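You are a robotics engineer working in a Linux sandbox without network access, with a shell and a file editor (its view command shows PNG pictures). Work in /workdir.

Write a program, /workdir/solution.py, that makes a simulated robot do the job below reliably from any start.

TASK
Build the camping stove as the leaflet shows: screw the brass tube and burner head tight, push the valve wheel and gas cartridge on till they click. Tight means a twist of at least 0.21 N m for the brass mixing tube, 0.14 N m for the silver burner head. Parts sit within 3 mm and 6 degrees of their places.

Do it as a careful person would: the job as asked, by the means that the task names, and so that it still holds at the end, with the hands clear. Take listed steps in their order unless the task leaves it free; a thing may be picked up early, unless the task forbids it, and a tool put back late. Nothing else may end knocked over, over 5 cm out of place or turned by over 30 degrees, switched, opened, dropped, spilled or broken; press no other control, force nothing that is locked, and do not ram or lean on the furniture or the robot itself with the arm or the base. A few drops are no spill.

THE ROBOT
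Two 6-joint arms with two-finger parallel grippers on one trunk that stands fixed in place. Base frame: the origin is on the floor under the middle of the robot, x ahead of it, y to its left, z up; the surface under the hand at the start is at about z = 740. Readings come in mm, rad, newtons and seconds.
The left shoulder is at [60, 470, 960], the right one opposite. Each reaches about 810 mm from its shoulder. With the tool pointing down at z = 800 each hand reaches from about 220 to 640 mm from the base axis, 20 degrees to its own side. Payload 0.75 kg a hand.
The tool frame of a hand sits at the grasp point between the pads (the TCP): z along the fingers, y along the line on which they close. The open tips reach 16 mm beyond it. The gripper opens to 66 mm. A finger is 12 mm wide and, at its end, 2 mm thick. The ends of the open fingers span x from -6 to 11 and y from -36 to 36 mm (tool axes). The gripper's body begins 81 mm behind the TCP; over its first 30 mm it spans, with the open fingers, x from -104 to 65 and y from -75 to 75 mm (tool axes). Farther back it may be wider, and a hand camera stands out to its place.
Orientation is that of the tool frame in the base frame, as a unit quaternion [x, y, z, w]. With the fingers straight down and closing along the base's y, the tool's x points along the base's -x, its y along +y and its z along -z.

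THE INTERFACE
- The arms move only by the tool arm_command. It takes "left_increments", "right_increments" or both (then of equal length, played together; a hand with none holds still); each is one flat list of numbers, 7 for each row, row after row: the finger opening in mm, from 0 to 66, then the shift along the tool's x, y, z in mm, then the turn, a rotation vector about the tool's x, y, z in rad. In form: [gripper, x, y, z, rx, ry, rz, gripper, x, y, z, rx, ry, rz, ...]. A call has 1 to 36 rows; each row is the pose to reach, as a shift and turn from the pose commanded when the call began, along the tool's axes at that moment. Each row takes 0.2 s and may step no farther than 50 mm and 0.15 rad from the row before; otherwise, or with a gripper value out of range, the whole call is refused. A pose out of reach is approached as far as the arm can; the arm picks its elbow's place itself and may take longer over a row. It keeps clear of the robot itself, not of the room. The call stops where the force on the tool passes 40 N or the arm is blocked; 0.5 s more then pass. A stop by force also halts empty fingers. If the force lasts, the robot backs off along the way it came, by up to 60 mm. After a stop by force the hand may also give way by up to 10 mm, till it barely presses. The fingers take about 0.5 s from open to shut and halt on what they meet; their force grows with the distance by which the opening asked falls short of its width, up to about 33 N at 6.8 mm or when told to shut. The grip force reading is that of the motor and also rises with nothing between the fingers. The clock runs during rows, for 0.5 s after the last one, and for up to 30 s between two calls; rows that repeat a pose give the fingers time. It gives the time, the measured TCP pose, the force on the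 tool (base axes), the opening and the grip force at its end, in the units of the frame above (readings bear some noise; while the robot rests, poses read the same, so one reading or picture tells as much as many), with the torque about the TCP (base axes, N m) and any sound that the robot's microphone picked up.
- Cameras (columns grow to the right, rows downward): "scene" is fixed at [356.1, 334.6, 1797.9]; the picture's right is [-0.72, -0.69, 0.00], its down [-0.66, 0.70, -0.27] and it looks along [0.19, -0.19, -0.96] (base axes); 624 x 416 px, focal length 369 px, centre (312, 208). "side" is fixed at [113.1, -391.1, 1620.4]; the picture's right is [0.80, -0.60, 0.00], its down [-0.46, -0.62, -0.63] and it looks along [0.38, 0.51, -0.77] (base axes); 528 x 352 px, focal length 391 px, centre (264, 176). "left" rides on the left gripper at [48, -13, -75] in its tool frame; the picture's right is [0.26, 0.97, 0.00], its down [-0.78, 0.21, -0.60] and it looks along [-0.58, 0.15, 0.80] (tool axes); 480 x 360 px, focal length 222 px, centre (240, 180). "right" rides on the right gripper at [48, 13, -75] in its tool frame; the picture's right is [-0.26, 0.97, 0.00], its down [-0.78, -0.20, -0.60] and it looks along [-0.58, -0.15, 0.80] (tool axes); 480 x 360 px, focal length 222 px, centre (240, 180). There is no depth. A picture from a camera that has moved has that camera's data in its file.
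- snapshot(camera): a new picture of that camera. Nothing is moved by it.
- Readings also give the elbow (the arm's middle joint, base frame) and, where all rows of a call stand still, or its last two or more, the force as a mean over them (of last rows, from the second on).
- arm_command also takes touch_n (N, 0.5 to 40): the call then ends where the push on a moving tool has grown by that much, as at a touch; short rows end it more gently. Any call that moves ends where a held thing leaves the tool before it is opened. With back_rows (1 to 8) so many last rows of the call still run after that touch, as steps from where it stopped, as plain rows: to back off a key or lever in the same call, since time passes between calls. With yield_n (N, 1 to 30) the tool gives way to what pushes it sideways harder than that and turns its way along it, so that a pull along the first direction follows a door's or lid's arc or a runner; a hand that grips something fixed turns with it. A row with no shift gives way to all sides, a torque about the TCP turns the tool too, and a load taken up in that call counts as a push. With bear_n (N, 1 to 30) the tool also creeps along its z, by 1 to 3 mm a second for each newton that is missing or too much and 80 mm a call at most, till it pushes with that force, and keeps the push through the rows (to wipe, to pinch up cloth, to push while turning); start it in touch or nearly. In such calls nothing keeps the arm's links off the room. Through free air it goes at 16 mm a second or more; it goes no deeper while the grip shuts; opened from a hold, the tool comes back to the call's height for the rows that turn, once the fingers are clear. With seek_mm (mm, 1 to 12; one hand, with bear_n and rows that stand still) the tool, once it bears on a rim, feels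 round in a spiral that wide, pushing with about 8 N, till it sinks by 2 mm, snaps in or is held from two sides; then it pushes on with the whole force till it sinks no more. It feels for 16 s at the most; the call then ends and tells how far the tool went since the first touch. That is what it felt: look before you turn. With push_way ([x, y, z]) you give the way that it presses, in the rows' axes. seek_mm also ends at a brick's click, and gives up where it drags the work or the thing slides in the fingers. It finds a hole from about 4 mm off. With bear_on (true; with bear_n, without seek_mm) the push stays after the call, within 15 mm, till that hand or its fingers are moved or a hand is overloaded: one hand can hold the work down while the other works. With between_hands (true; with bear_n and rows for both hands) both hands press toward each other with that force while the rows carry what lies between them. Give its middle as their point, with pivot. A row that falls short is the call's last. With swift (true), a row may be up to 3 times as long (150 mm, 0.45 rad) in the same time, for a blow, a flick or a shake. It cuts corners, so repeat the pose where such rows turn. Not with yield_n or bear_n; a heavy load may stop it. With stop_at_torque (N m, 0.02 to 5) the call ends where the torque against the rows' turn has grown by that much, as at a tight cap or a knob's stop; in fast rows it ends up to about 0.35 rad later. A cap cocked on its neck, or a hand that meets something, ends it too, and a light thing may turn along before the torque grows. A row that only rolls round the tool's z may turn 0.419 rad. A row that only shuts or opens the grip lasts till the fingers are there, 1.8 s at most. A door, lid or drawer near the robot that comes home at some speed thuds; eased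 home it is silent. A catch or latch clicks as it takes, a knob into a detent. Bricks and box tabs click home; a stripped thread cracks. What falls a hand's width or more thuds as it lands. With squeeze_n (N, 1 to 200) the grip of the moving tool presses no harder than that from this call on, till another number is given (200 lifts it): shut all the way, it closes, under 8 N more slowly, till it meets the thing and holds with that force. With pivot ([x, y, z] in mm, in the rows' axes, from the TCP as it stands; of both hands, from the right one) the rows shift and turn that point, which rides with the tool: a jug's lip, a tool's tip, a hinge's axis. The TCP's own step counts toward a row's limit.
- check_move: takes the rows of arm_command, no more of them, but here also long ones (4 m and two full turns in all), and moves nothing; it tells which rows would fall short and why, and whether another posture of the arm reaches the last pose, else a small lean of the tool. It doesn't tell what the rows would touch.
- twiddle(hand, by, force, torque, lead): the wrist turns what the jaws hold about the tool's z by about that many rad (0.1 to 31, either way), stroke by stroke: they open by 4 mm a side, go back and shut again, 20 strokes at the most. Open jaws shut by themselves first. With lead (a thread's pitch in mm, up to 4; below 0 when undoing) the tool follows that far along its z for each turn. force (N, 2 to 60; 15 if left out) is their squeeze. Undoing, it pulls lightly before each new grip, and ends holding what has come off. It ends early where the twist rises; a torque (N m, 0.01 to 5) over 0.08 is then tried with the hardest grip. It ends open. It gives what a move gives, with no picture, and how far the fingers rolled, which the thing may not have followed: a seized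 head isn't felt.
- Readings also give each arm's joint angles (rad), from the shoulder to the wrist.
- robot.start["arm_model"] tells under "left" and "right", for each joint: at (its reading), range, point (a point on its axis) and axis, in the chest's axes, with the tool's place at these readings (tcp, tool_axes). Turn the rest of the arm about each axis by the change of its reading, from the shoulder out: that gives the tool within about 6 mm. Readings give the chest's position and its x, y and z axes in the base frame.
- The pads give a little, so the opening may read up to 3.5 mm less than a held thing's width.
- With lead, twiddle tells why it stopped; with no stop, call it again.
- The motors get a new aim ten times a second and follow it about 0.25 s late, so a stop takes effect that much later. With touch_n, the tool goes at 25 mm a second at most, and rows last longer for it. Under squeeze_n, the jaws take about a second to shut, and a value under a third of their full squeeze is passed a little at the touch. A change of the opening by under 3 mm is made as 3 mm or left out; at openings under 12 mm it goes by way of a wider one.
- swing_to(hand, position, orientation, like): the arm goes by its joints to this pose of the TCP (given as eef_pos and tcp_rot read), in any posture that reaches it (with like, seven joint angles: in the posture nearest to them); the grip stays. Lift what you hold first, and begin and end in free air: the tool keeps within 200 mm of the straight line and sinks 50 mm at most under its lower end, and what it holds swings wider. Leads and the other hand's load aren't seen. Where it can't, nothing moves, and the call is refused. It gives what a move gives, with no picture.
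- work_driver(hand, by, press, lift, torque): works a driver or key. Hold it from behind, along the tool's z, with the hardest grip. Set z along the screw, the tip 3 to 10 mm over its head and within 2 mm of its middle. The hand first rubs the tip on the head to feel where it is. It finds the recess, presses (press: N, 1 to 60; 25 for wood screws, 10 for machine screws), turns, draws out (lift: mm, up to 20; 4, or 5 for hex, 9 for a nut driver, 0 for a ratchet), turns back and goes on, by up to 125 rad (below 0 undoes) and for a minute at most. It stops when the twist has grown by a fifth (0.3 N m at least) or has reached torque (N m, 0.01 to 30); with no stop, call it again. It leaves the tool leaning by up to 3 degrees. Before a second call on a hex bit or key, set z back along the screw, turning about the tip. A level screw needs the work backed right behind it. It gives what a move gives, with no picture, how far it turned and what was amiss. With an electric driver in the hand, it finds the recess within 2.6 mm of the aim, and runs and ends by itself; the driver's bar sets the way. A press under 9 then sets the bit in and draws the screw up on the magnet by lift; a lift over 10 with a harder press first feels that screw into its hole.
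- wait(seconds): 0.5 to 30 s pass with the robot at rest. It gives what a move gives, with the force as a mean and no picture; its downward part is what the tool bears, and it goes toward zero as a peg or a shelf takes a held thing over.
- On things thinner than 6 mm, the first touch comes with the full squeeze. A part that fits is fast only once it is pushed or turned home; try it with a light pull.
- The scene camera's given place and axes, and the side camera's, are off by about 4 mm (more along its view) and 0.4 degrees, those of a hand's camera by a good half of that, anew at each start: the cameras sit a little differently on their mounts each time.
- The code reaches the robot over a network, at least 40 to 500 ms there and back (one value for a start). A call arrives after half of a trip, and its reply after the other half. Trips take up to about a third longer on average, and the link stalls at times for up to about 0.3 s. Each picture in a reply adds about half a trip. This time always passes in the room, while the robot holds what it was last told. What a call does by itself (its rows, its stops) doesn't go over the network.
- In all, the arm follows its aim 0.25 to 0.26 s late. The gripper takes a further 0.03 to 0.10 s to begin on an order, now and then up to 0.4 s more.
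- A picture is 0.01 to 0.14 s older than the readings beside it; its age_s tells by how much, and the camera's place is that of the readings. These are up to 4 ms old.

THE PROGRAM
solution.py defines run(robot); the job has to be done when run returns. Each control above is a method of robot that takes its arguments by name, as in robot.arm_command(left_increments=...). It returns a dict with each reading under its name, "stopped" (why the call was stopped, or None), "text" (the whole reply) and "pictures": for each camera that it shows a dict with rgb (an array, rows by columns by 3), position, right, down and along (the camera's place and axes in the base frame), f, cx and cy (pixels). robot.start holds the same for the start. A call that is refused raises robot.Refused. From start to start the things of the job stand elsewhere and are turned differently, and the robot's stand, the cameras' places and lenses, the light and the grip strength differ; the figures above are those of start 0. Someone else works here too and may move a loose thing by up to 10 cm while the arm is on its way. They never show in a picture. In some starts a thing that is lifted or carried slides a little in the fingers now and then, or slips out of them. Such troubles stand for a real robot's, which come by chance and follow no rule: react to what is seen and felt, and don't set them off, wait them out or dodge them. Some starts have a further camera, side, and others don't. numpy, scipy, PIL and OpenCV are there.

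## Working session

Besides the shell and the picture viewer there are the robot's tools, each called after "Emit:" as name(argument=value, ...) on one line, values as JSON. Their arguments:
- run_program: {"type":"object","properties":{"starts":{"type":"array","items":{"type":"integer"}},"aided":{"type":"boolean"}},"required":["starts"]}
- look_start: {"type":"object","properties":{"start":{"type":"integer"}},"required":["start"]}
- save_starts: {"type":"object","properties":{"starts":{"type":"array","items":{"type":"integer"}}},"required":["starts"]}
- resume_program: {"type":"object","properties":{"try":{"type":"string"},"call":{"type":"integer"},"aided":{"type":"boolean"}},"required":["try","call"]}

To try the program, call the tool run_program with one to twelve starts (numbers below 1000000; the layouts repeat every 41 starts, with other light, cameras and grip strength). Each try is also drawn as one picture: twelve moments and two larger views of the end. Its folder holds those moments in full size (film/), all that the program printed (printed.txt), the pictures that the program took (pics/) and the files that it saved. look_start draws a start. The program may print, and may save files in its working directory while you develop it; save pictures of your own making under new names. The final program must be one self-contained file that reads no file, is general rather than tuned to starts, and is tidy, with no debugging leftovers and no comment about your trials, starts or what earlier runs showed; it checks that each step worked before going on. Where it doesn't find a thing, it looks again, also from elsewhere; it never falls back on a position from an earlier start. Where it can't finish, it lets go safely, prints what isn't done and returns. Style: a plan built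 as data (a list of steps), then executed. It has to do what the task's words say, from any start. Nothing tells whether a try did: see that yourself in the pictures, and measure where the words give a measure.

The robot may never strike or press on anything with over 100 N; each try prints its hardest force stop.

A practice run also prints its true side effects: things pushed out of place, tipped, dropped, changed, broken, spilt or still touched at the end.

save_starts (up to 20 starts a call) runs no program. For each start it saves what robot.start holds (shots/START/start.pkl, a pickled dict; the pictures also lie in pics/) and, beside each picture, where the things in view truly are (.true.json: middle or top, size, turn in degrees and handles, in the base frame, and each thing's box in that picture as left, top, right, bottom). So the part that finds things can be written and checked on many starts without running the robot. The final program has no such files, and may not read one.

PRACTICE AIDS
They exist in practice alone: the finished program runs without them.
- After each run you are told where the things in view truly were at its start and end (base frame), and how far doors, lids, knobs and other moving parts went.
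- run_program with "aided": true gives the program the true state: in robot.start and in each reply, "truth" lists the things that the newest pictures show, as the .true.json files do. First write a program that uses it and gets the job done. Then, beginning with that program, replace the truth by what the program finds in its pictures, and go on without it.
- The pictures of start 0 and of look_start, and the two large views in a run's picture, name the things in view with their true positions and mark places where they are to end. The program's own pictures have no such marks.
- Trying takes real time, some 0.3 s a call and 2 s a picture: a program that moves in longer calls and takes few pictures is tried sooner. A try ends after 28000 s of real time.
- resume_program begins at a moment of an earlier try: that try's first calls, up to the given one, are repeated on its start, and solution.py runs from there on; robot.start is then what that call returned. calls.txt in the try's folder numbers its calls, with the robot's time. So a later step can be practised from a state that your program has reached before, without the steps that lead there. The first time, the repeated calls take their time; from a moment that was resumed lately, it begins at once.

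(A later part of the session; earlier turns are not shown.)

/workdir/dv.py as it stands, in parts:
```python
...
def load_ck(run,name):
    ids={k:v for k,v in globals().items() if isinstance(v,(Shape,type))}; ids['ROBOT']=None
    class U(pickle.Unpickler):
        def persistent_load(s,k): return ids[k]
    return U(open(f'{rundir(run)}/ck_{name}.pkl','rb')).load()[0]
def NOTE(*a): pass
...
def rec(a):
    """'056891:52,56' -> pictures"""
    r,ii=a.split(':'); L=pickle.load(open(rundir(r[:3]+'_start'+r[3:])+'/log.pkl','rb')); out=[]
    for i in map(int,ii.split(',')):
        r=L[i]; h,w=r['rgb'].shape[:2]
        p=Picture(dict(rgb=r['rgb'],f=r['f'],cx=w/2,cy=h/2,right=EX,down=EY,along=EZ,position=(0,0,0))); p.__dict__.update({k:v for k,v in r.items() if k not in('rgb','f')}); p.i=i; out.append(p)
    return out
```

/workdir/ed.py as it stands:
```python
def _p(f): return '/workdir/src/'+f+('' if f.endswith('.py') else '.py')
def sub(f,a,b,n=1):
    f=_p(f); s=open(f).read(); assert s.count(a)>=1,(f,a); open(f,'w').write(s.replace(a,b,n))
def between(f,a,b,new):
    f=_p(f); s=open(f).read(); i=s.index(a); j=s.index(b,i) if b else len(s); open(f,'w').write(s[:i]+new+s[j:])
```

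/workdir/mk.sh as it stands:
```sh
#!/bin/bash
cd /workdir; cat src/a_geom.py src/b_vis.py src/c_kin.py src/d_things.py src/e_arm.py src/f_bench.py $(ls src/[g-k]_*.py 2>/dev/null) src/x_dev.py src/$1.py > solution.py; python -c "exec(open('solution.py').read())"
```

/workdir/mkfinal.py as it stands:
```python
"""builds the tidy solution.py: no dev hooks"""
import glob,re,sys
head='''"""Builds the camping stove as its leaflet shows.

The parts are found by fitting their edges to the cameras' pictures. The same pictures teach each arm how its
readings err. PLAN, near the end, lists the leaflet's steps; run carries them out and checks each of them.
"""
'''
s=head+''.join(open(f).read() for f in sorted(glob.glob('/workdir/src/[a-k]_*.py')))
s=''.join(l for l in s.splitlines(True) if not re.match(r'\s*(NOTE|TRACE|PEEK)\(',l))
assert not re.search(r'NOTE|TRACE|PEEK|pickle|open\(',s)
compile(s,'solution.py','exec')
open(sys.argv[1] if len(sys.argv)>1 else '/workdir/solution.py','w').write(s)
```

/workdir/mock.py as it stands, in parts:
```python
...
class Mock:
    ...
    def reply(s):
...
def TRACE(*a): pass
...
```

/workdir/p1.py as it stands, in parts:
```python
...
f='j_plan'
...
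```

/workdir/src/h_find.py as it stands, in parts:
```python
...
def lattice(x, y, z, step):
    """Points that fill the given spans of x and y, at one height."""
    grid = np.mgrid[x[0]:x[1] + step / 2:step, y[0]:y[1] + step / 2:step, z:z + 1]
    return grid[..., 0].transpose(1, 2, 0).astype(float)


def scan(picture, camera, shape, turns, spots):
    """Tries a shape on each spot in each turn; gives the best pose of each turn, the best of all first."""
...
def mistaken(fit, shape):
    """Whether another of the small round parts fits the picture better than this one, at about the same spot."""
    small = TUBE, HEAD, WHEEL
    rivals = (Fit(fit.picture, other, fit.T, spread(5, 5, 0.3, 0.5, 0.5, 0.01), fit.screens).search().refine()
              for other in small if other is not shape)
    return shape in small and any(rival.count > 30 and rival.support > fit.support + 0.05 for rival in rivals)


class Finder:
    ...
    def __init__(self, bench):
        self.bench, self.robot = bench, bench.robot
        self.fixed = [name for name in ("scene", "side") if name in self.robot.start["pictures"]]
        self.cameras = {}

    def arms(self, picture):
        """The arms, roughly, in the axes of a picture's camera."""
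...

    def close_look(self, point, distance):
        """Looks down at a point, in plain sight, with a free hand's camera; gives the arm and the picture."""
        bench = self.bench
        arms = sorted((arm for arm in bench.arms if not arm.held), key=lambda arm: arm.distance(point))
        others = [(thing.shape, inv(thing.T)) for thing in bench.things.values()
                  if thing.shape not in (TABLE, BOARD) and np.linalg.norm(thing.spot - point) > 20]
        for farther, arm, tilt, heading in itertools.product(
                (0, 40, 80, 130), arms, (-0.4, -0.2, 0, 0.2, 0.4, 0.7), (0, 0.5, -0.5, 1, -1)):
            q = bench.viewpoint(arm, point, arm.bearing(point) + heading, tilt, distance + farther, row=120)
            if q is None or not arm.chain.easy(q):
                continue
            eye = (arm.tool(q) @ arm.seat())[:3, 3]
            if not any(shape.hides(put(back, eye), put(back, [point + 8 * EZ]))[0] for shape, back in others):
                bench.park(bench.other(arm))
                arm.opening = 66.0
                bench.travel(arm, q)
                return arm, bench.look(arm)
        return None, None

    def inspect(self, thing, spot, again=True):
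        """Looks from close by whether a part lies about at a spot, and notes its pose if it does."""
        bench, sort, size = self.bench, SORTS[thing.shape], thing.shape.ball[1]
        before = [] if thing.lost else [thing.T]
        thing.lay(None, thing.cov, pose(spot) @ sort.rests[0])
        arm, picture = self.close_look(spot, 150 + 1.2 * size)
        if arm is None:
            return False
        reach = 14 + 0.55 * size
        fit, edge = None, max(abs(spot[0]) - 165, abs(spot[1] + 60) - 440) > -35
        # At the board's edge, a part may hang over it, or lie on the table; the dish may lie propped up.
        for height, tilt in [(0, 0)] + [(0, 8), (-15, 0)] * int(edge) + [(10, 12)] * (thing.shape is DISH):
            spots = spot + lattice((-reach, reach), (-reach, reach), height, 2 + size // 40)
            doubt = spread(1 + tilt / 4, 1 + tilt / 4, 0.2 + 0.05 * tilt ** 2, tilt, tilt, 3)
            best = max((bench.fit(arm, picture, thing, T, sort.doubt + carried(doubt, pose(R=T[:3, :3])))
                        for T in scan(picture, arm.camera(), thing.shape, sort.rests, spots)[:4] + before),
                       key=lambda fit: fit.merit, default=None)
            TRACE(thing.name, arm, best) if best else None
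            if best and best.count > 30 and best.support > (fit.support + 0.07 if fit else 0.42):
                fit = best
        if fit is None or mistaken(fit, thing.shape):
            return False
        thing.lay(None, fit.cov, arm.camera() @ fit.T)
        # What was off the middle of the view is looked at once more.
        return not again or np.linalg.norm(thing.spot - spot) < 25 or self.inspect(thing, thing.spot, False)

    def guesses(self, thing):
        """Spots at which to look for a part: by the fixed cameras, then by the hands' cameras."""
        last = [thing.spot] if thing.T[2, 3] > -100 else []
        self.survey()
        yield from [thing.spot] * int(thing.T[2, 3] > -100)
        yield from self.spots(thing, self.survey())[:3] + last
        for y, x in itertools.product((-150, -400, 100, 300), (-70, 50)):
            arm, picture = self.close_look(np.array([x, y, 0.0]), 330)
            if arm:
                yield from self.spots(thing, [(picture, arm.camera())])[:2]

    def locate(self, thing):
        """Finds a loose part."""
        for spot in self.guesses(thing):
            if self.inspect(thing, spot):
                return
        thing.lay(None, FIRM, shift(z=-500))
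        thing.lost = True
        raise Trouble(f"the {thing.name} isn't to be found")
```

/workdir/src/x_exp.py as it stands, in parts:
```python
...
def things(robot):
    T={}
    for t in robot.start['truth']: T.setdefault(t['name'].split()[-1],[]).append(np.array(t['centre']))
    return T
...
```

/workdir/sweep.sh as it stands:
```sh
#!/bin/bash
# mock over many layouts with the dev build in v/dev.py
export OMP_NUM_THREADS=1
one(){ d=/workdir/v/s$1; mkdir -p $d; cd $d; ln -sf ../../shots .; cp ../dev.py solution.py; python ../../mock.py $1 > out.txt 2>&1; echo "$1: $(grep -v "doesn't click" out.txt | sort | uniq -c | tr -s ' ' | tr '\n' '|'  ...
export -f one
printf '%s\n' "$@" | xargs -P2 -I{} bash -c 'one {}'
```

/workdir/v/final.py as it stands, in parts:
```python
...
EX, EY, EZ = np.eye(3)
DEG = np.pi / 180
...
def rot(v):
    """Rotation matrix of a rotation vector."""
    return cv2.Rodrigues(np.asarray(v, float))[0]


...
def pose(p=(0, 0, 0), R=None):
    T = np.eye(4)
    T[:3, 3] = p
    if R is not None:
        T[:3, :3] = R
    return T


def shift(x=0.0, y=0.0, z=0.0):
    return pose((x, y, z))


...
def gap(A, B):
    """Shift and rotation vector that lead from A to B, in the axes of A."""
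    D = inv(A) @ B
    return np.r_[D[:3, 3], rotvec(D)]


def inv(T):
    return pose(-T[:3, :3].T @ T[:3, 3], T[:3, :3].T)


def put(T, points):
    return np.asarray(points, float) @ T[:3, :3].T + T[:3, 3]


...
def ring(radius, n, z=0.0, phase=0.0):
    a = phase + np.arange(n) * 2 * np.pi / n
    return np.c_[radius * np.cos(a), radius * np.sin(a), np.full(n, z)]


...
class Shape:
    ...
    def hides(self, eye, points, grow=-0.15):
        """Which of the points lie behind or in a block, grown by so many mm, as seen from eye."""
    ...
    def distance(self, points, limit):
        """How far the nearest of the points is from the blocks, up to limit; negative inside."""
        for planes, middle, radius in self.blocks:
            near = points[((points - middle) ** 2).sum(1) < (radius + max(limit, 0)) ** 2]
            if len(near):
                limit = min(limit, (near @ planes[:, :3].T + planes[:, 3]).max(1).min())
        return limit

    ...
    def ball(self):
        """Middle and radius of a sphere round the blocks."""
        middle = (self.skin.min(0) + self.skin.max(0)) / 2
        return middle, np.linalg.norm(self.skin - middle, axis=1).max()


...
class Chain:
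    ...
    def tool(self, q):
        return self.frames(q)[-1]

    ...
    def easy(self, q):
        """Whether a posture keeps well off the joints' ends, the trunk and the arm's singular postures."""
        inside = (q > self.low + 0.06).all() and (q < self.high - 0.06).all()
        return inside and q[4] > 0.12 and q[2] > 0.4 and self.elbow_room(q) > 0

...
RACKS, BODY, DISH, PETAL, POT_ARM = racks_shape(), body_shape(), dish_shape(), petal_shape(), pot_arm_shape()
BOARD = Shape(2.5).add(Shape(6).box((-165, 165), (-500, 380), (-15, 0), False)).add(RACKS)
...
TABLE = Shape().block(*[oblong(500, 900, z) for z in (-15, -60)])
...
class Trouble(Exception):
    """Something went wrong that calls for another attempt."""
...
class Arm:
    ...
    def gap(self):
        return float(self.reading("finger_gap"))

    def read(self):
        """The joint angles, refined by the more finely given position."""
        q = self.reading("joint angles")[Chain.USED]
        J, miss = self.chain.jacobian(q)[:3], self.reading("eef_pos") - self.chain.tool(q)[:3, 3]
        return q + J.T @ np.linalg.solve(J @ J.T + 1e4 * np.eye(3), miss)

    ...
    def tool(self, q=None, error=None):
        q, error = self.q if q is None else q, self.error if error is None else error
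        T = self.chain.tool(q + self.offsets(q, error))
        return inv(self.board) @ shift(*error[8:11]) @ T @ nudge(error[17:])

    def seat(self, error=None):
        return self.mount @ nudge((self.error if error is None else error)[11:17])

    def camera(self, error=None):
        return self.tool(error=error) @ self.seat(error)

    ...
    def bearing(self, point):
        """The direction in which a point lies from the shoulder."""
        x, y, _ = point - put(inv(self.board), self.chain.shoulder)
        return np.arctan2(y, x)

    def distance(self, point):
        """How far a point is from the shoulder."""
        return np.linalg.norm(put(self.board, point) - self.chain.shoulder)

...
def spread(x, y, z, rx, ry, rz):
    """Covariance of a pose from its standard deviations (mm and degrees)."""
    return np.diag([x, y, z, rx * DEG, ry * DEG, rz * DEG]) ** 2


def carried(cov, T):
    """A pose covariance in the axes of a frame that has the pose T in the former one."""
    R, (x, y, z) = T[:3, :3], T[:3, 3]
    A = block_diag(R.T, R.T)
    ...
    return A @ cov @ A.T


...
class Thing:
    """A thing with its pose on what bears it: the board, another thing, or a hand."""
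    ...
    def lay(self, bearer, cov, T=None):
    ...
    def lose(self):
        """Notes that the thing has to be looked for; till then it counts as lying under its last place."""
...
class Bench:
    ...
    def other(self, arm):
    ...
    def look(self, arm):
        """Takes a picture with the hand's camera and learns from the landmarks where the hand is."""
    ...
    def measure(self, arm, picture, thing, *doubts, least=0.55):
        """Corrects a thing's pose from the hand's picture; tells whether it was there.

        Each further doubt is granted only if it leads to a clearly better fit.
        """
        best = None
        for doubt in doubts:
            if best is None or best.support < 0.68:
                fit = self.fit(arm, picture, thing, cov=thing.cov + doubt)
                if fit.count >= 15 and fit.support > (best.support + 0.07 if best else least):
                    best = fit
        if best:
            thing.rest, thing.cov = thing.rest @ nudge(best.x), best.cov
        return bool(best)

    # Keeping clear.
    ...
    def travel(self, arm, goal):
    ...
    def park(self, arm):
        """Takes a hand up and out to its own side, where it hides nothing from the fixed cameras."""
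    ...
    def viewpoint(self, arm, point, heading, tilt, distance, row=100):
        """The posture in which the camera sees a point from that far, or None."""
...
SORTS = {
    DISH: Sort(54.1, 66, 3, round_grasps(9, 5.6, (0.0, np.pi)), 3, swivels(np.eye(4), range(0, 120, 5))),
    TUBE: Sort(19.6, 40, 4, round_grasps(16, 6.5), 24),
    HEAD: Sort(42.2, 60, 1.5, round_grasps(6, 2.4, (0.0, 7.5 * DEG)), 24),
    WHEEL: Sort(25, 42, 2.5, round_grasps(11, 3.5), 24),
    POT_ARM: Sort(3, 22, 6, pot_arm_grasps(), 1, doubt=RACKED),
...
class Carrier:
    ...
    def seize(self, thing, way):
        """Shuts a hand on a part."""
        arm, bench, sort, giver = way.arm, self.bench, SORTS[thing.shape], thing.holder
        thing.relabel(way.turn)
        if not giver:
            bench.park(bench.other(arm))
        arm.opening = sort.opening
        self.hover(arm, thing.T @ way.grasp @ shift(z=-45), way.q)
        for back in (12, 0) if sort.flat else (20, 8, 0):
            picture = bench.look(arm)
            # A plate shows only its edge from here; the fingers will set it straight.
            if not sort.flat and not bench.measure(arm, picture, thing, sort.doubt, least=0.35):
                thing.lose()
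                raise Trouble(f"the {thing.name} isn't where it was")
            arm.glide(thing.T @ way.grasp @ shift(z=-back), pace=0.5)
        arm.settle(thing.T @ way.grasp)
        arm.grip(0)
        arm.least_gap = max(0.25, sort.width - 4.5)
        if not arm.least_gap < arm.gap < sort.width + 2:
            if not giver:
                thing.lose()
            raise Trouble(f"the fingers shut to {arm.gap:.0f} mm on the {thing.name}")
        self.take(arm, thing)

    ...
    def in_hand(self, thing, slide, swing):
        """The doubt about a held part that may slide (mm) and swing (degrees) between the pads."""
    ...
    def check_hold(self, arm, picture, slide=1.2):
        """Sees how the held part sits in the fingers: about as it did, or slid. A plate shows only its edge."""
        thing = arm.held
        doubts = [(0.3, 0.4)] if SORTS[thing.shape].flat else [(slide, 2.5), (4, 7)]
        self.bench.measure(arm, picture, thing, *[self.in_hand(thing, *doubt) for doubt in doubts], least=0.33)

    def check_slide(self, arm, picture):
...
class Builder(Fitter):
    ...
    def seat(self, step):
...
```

View /workdir/v/a.png

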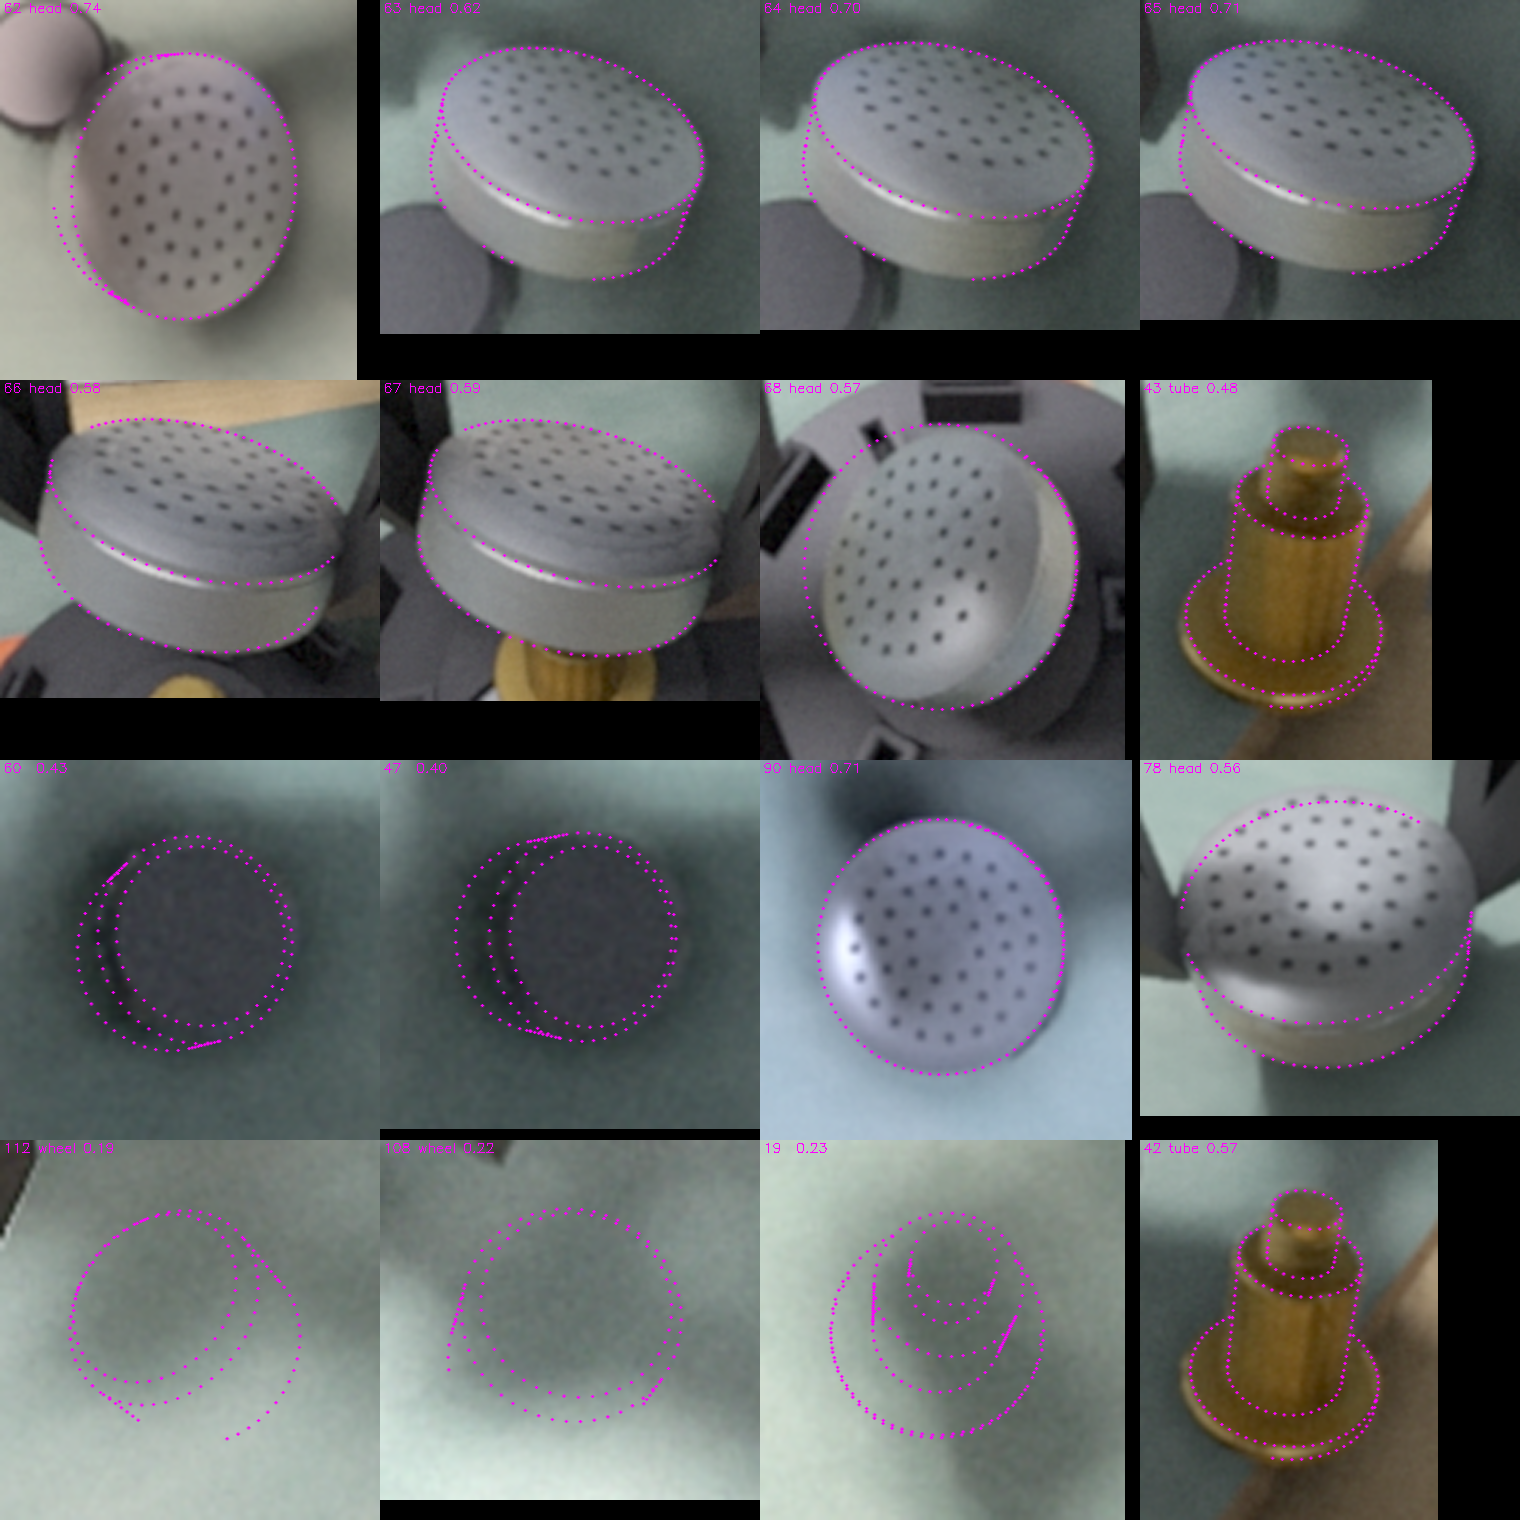

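```bash
cd /workdir && python - <<'E'
from ed import *
sub('f_bench','''        """Corrects a thing's pose from the hand's picture; tells whether it was there.
''','''        """Corrects a thing's pose from the hand's picture; gives how well it fits, or 0 if it isn't there.
''')
sub('f_bench','''        return bool(best)
''','''        return best.support if best else 0

    def askew(self, arm, picture, thing, support):
        """Whether a round part that fits poorly fits clearly better leaning or turned; then that pose is noted."""
        if support > 0.48 or SORTS[thing.shape].flat:
            return False
        middle = shift(*thing.shape.ball[0])
        doubt = carried(spread(4, 4, 4, 10, 10, 6), inv(middle))
        starts = [thing.T @ middle @ pose(R=rot(lean * DEG)) @ inv(middle) for lean in (0 * EZ, *ring(22, 6))]
        fit = max((self.fit(arm, picture, thing, T, doubt) for T in starts), key=lambda fit: fit.merit)
        TRACE(thing.name, arm, fit)
        better = fit.count > 30 and fit.support > max(0.55, support + 0.17)
        NOTE("askew", thing.name, support, fit.support, better, gap(thing.T, arm.camera() @ fit.T) * [1, 1, 1, 57, 57, 57])
        if better:
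            thing.lay(thing.bearer, fit.cov, arm.camera() @ fit.T)
        return better
''')
sub('i_skill','''            # A plate shows only its edge from here; the fingers will set it straight.
            if not sort.flat and not bench.measure(arm, picture, thing, sort.doubt, least=0.35):
                thing.lose()
''','''            # A plate shows only its edge from here; the fingers will set it straight.
            support = sort.flat or bench.measure(arm, picture, thing, sort.doubt, least=0.35)
            if bench.askew(arm, picture, thing, support):
                raise Trouble(f"the {thing.name} lies askew")
            if not support:
                thing.lose()
''')
sub('i_skill','''        self.bench.measure(arm, picture, thing, *[self.in_hand(thing, *doubt) for doubt in doubts], least=0.33)
''','''        doubts = [self.in_hand(thing, *doubt) for doubt in doubts]
        if self.bench.askew(arm, picture, thing, self.bench.measure(arm, picture, thing, *doubts, least=0.33)):
            thing.misses = []
            raise Trouble(f"the {thing.name} sits askew in the fingers")
''')
s=open('src/h_find.py').read()
a=s.index('    def close_look('); b=s.index('    def guesses(')
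new='''    def close_look(self, point, distance):
        """Looks down at a point, in plain sight, with a free hand's camera; gives the arm and the picture.

        If it can be, the view is unlike those that have been in vain.
        """
        bench = self.bench
        arms = sorted((arm for arm in bench.arms if not arm.held), key=lambda arm: arm.distance(point))
        others = [(thing.shape, inv(thing.T)) for thing in bench.things.values()
                  if thing.shape not in (TABLE, BOARD) and np.linalg.norm(thing.spot - point) > 20]
        for shunned, farther, arm, tilt, heading in itertools.product(
                (self.vain, []), (0, 40, 80, 130), arms, (-0.4, -0.2, 0, 0.2, 0.4, 0.7), (0, 0.5, -0.5, 1, -1)):
            q = bench.viewpoint(arm, point, arm.bearing(point) + heading, tilt, distance + farther, row=120)
            if q is None or not arm.chain.easy(q):
                continue
            eye = (arm.tool(q) @ arm.seat())[:3, 3]
            if all(np.linalg.norm(eye - other) > 70 for other in shunned) and not any(
                    shape.hides(put(back, eye), put(back, [point + 8 * EZ]))[0] for shape, back in others):
                bench.park(bench.other(arm))
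                arm.opening = 66.0
                bench.travel(arm, q)
                return arm, bench.look(arm)
        return None, None

    def inspect(self, thing, spot, before, again=True):
        """Looks from close by whether a part lies about at a spot, and notes its pose if it does.

        before lists poses that it may still have.
        """
        bench, sort, size = self.bench, SORTS[thing.shape], thing.shape.ball[1]
        thing.lay(None, thing.cov, pose(spot) @ sort.rests[0])
        arm, picture = self.close_look(spot, 150 + 1.2 * size)
        if arm is None:
            return False
        reach = 14 + 0.55 * size
        fit, edge = None, max(abs(spot[0]) - 165, abs(spot[1] + 60) - 440) > -35
        # At the board's edge, a part may hang over it, or lie on the table; the dish may lie propped up.
        for height, tilt in [(0, 0)] + [(0, 8), (-15, 0)] * int(edge) + [(10, 12)] * (thing.shape is DISH):
            spots = spot + lattice((-reach, reach), (-reach, reach), height, 2 + size // 40)
            doubt = spread(1 + tilt / 4, 1 + tilt / 4, 0.2 + 0.05 * tilt ** 2, tilt, tilt, 3)
            best = max((bench.fit(arm, picture, thing, T, sort.doubt + carried(doubt, pose(R=T[:3, :3])))
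                        for T in scan(picture, arm.camera(), thing.shape, sort.rests, spots)[:4] + before),
                       key=lambda fit: fit.merit, default=None)
            TRACE(thing.name, arm, best) if best else None
            if best and best.count > 30 and best.support > (fit.support + 0.07 if fit else 0.25):
                fit = best
        if fit:
            thing.lay(None, fit.cov, arm.camera() @ fit.T)
        if fit is None or mistaken(fit, thing.shape) or fit.support < 0.42 and not bench.askew(arm, picture, thing, 0.45):
            self.vain.append(arm.camera()[:3, 3])
            return False
        # What was off the middle of the view is looked at once more.
        return not again or np.linalg.norm(thing.spot - spot) < 25 or self.inspect(thing, thing.spot, [thing.T], False)

'''
open('src/h_find.py','w').write(s[:a]+new+s[b:])
sub('h_find','''        for spot in self.guesses(thing):
            if self.inspect(thing, spot):
''','''        before = [] if thing.lost else [thing.T]
        for spot in self.guesses(thing):
            if self.inspect(thing, spot, before):
''')
sub('h_find','''        self.cameras = {}
''','''        self.cameras = {}
        self.vain = []  # places from which a hand's camera hasn't seen what was sought
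''')
E
sed -n 25,70p mock.py
```

```text
                rows=np.array(kw[k+'_increments']).reshape(-1,7); T0=P=C.tool(s.q[k]); assert len(rows)<=36
                for r in rows:
                    T=T0@nudge(r[1:]); d=gap(P,T); assert np.linalg.norm(d[:3])<50 and np.linalg.norm(d[3:])<.15,d
                    s.q[k]=C.solve(T,s.q[k]); P=T; s.g[k]=r[0]; s.r['time_s']+=.2
                    assert (s.q[k]>C.low).all() and (s.q[k]<C.high).all(),s.q[k]
        s.r['time_s']+=.5; return s.reply()
    def snapshot(s,camera): s.pics+=1; return s.start
    def wait(s,**k): return s.reply()
    twiddle=swing_to=wait
def _look(s,arm):
    s.robot._r.pics+=1; p=type('P',(),{})(); p.located=True; return p
Bench.look=_look; Bench.measure=lambda s,*a,**k:True; Arm.BANDS=Arm.BANDS*1e-3
def checkpoint(*a): pass
Carrier.check_hold=Carrier.check_slide=lambda *a:None; Carrier.read_face=lambda *a:True
Bench.fit=lambda *a,**k:type('F',(),dict(merit=0,support=0))()
def _sf(s,arm,p,thing,seat): return np.array([0,0,0,0,.08*(TAG[0]=='review' and not hasattr(thing,'redone') and thing.name[-1] in os.environ.get('REDO','')),0])
_h=Fitter.hold
def _hold(s,t):
    if not t.holder: t.redone=1
    _h(s,t)
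Fitter.hold=_hold
import os
def PEEK(*a): pass
Arm.SAG=0; WEIGHTS.clear()
Fitter.seat_fit=_sf
def TRACE(*a): pass
def tr(F): return {t['name'].split()[-1]:t for t in F.robot.start['truth']}
def fb(F): c=tr(F)['board']['centre']; F.true=shift(c[0],c[1]+60,755); F.bench.shift_board(F.true); F.cameras['scene']=inv(F.true)
def sv(F):
    for a in F.bench.arms: F.bench.park(a)
    for n in('dish','tube','head','wheel'):
        t=tr(F)[n]; th=F.bench.things[n]
        if th.lost: th.lay(None,LYING,inv(F.true)@shift(*t['centre'][:2],755)@turn(EZ,(t['yaw']+180)*DEG))
def loc(F,th): sv(F); assert F.close_look(th.T[:3,3]*[1,1,0],150+1.2*th.shape.ball[1])[0]
def ov(F,name,slid=0):
    a=F.bench.left; v=a.chain.tool(a.q)[:3,3]-put(F.true,(165,-500,0)); an=np.arctan2(v[1],v[0])-np.arctan2(790,-260)
    p=type('P',(),{})(); p.given=np.eye(4); return p,inv(F.true@shift(165,-500)@turn(EZ,an)@shift(-165,500))
Finder.find_board=fb; Finder.survey=sv; Finder.locate=loc; Finder.overview=ov
def sn(s):
    if np.random.rand()<.3: s.sounds.append('snap')
    return bool(s.sounds)
Bench.snapped=sn; Fitter.twist=lambda s,a:.4
if __name__=='__main__':
  for n in sys.argv[1:]:
    m=Mock(int(n)); t0=time.time(); run(m); print('start',n,'calls',m.calls,'pics',m.pics,'robot s',round(m.r['time_s']),'cpu',round(time.time()-t0))
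```

```bash
cd /workdir && cat > t72.py <<'E'
exec(open('dv.py').read())
Thing.slides=0
def NOTE(*a): print('   ',*a)
def TRACE(*a): pass
for a in sys.argv[1:]:
  for p in rec(a):
    W=load_ck('057_start899','head'); B=W.bench; arm=B.left if p.side=='left' else B.right; o=B.other(arm)
    arm.tool=lambda *a,**k:p.tool; arm.camera=lambda *a,**k:p.cam; o.tool=lambda *a,**k:p.otool
    for h,g in((arm,p.gap),(o,p.ogap)): h.reply=dict(h.reply); h.reply[f'{h.side}_finger_gap']=g
    for n,T in p.things.items(): t=B.things[n]; t.bearer=None; t.rest=T
    name=[f[0] for f in p.fits if f[0] in('head','tube','wheel','dish')][-1]; t=B.things[name]
    sup=max(f[3] for f in p.fits if f[0]==name); t0=time.time()
    print(a[:6],p.i,name); B.askew(arm,p,t,min(sup,.48)); print('    %.1fs'%(time.time()-t0))
E
OMP_NUM_THREADS=1 python t72.py 056891:52,56,58 056841:78 057899:43,62,63,66 056824:80 056823:49,50,60
```

```text
056891 52 dish
    askew dish 0.34638541808294054 0.7047650951281546 True [  3.36  -6.34   1.87  -1.29  -0.76 -10.8 ]
    1.7s
056891 56 dish
    askew dish 0.35034931974069433 0.7109380228898331 True [ 0.26 -0.58  0.02 -2.11 -1.87 -8.86]
    1.5s
056891 58 dish
    askew dish 0.45125266395800917 0.7450924994219591 True [ 0.31 -0.63  0.49 -3.03 -2.1  -5.59]
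    1.6s
056841 78 head
    askew head 0.45993288956598144 0.5522955303406198 False [ 1.55 -1.8  -3.69 -1.8   4.27 -0.  ]
    0.9s
057899 43 tube
    askew tube 0.457371405541215 0.48076962417654584 False [ 3.71  0.07 -1.51  0.36 -1.29  0.  ]
    1.1s
057899 62 head
    askew head 0.44267633329161543 0.7430912966113311 True [-14.6   -9.56   7.57  22.72   8.17  -3.2 ]
    0.9s
057899 63 head
    askew head 0.39121466000518923 0.6233458594385966 True [-1.41  0.56  8.01  4.71 23.22 -3.12]
    0.9s
057899 66 head
    askew head 0.23695049372018506 0.5876465298651422 True [-0.06  1.4   7.17 15.51 15.42 -1.13]
    0.9s
056824 80 head
    askew head 0.2835172492543938 0.5446746818044876 False [-7.56  3.8   1.08 -0.05 -0.1   0.35]
    0.9s
056823 49 wheel
    askew wheel 0.41627417941383116 0.3900580640238699 False [ -9.12  -7.99   0.15 -17.67 -14.69   2.86]
    0.8s
056823 50 wheel
    askew wheel 0.35830766219183163 0.4894092229488265 False [ 4.5   2.18 -1.81  5.14 -6.18 -1.4 ]
    0.9s
056823 60 wheel
    askew wheel 0.28045080099998976 0.4313048435341553 False [-1.89 -3.88  1.98 -9.36  7.87  0.9 ]
    1.0s
```

```bash
cd /workdir && cp -r src old/src19 && ./mk.sh e14 && cp solution.py v/dev.py && ./sweep.sh 33 30; python mkfinal.py v/final.py && python lint.py v/final.py; awk 'length>120' v/final.py; df -h /workdir | tail -1
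```

```text
33:  1 The stove is built.| 1 start 33 calls 426 pics 139 robot s 1371 cpu 84|
30:  1 The stove is built.| 1 start 30 calls 459 pics 145 robot s 1458 cpu 95|
1648 122 if fit is None or mistaken(fit, thing.shape) or fit.support < 0.42 and not bench.askew(arm, picture, thing, 0.45):
        if fit is None or mistaken(fit, thing.shape) or fit.support < 0.42 and not bench.askew(arm, picture, thing, 0.45):
/dev/vda        252G   22G   61G  27% /
```

```bash
cd /workdir && python - <<'E'
from ed import *
sub('h_find','''        if fit is None or mistaken(fit, thing.shape) or fit.support < 0.42 and not bench.askew(arm, picture, thing, 0.45):
''','''        found = fit and (fit.support > 0.42 or bench.askew(arm, picture, thing, 0.45))
        if not found or mistaken(fit, thing.shape):
''')
E
./mk.sh e14; python mkfinal.py v/final.py && python lint.py v/final.py
```

```text
(no output)
```

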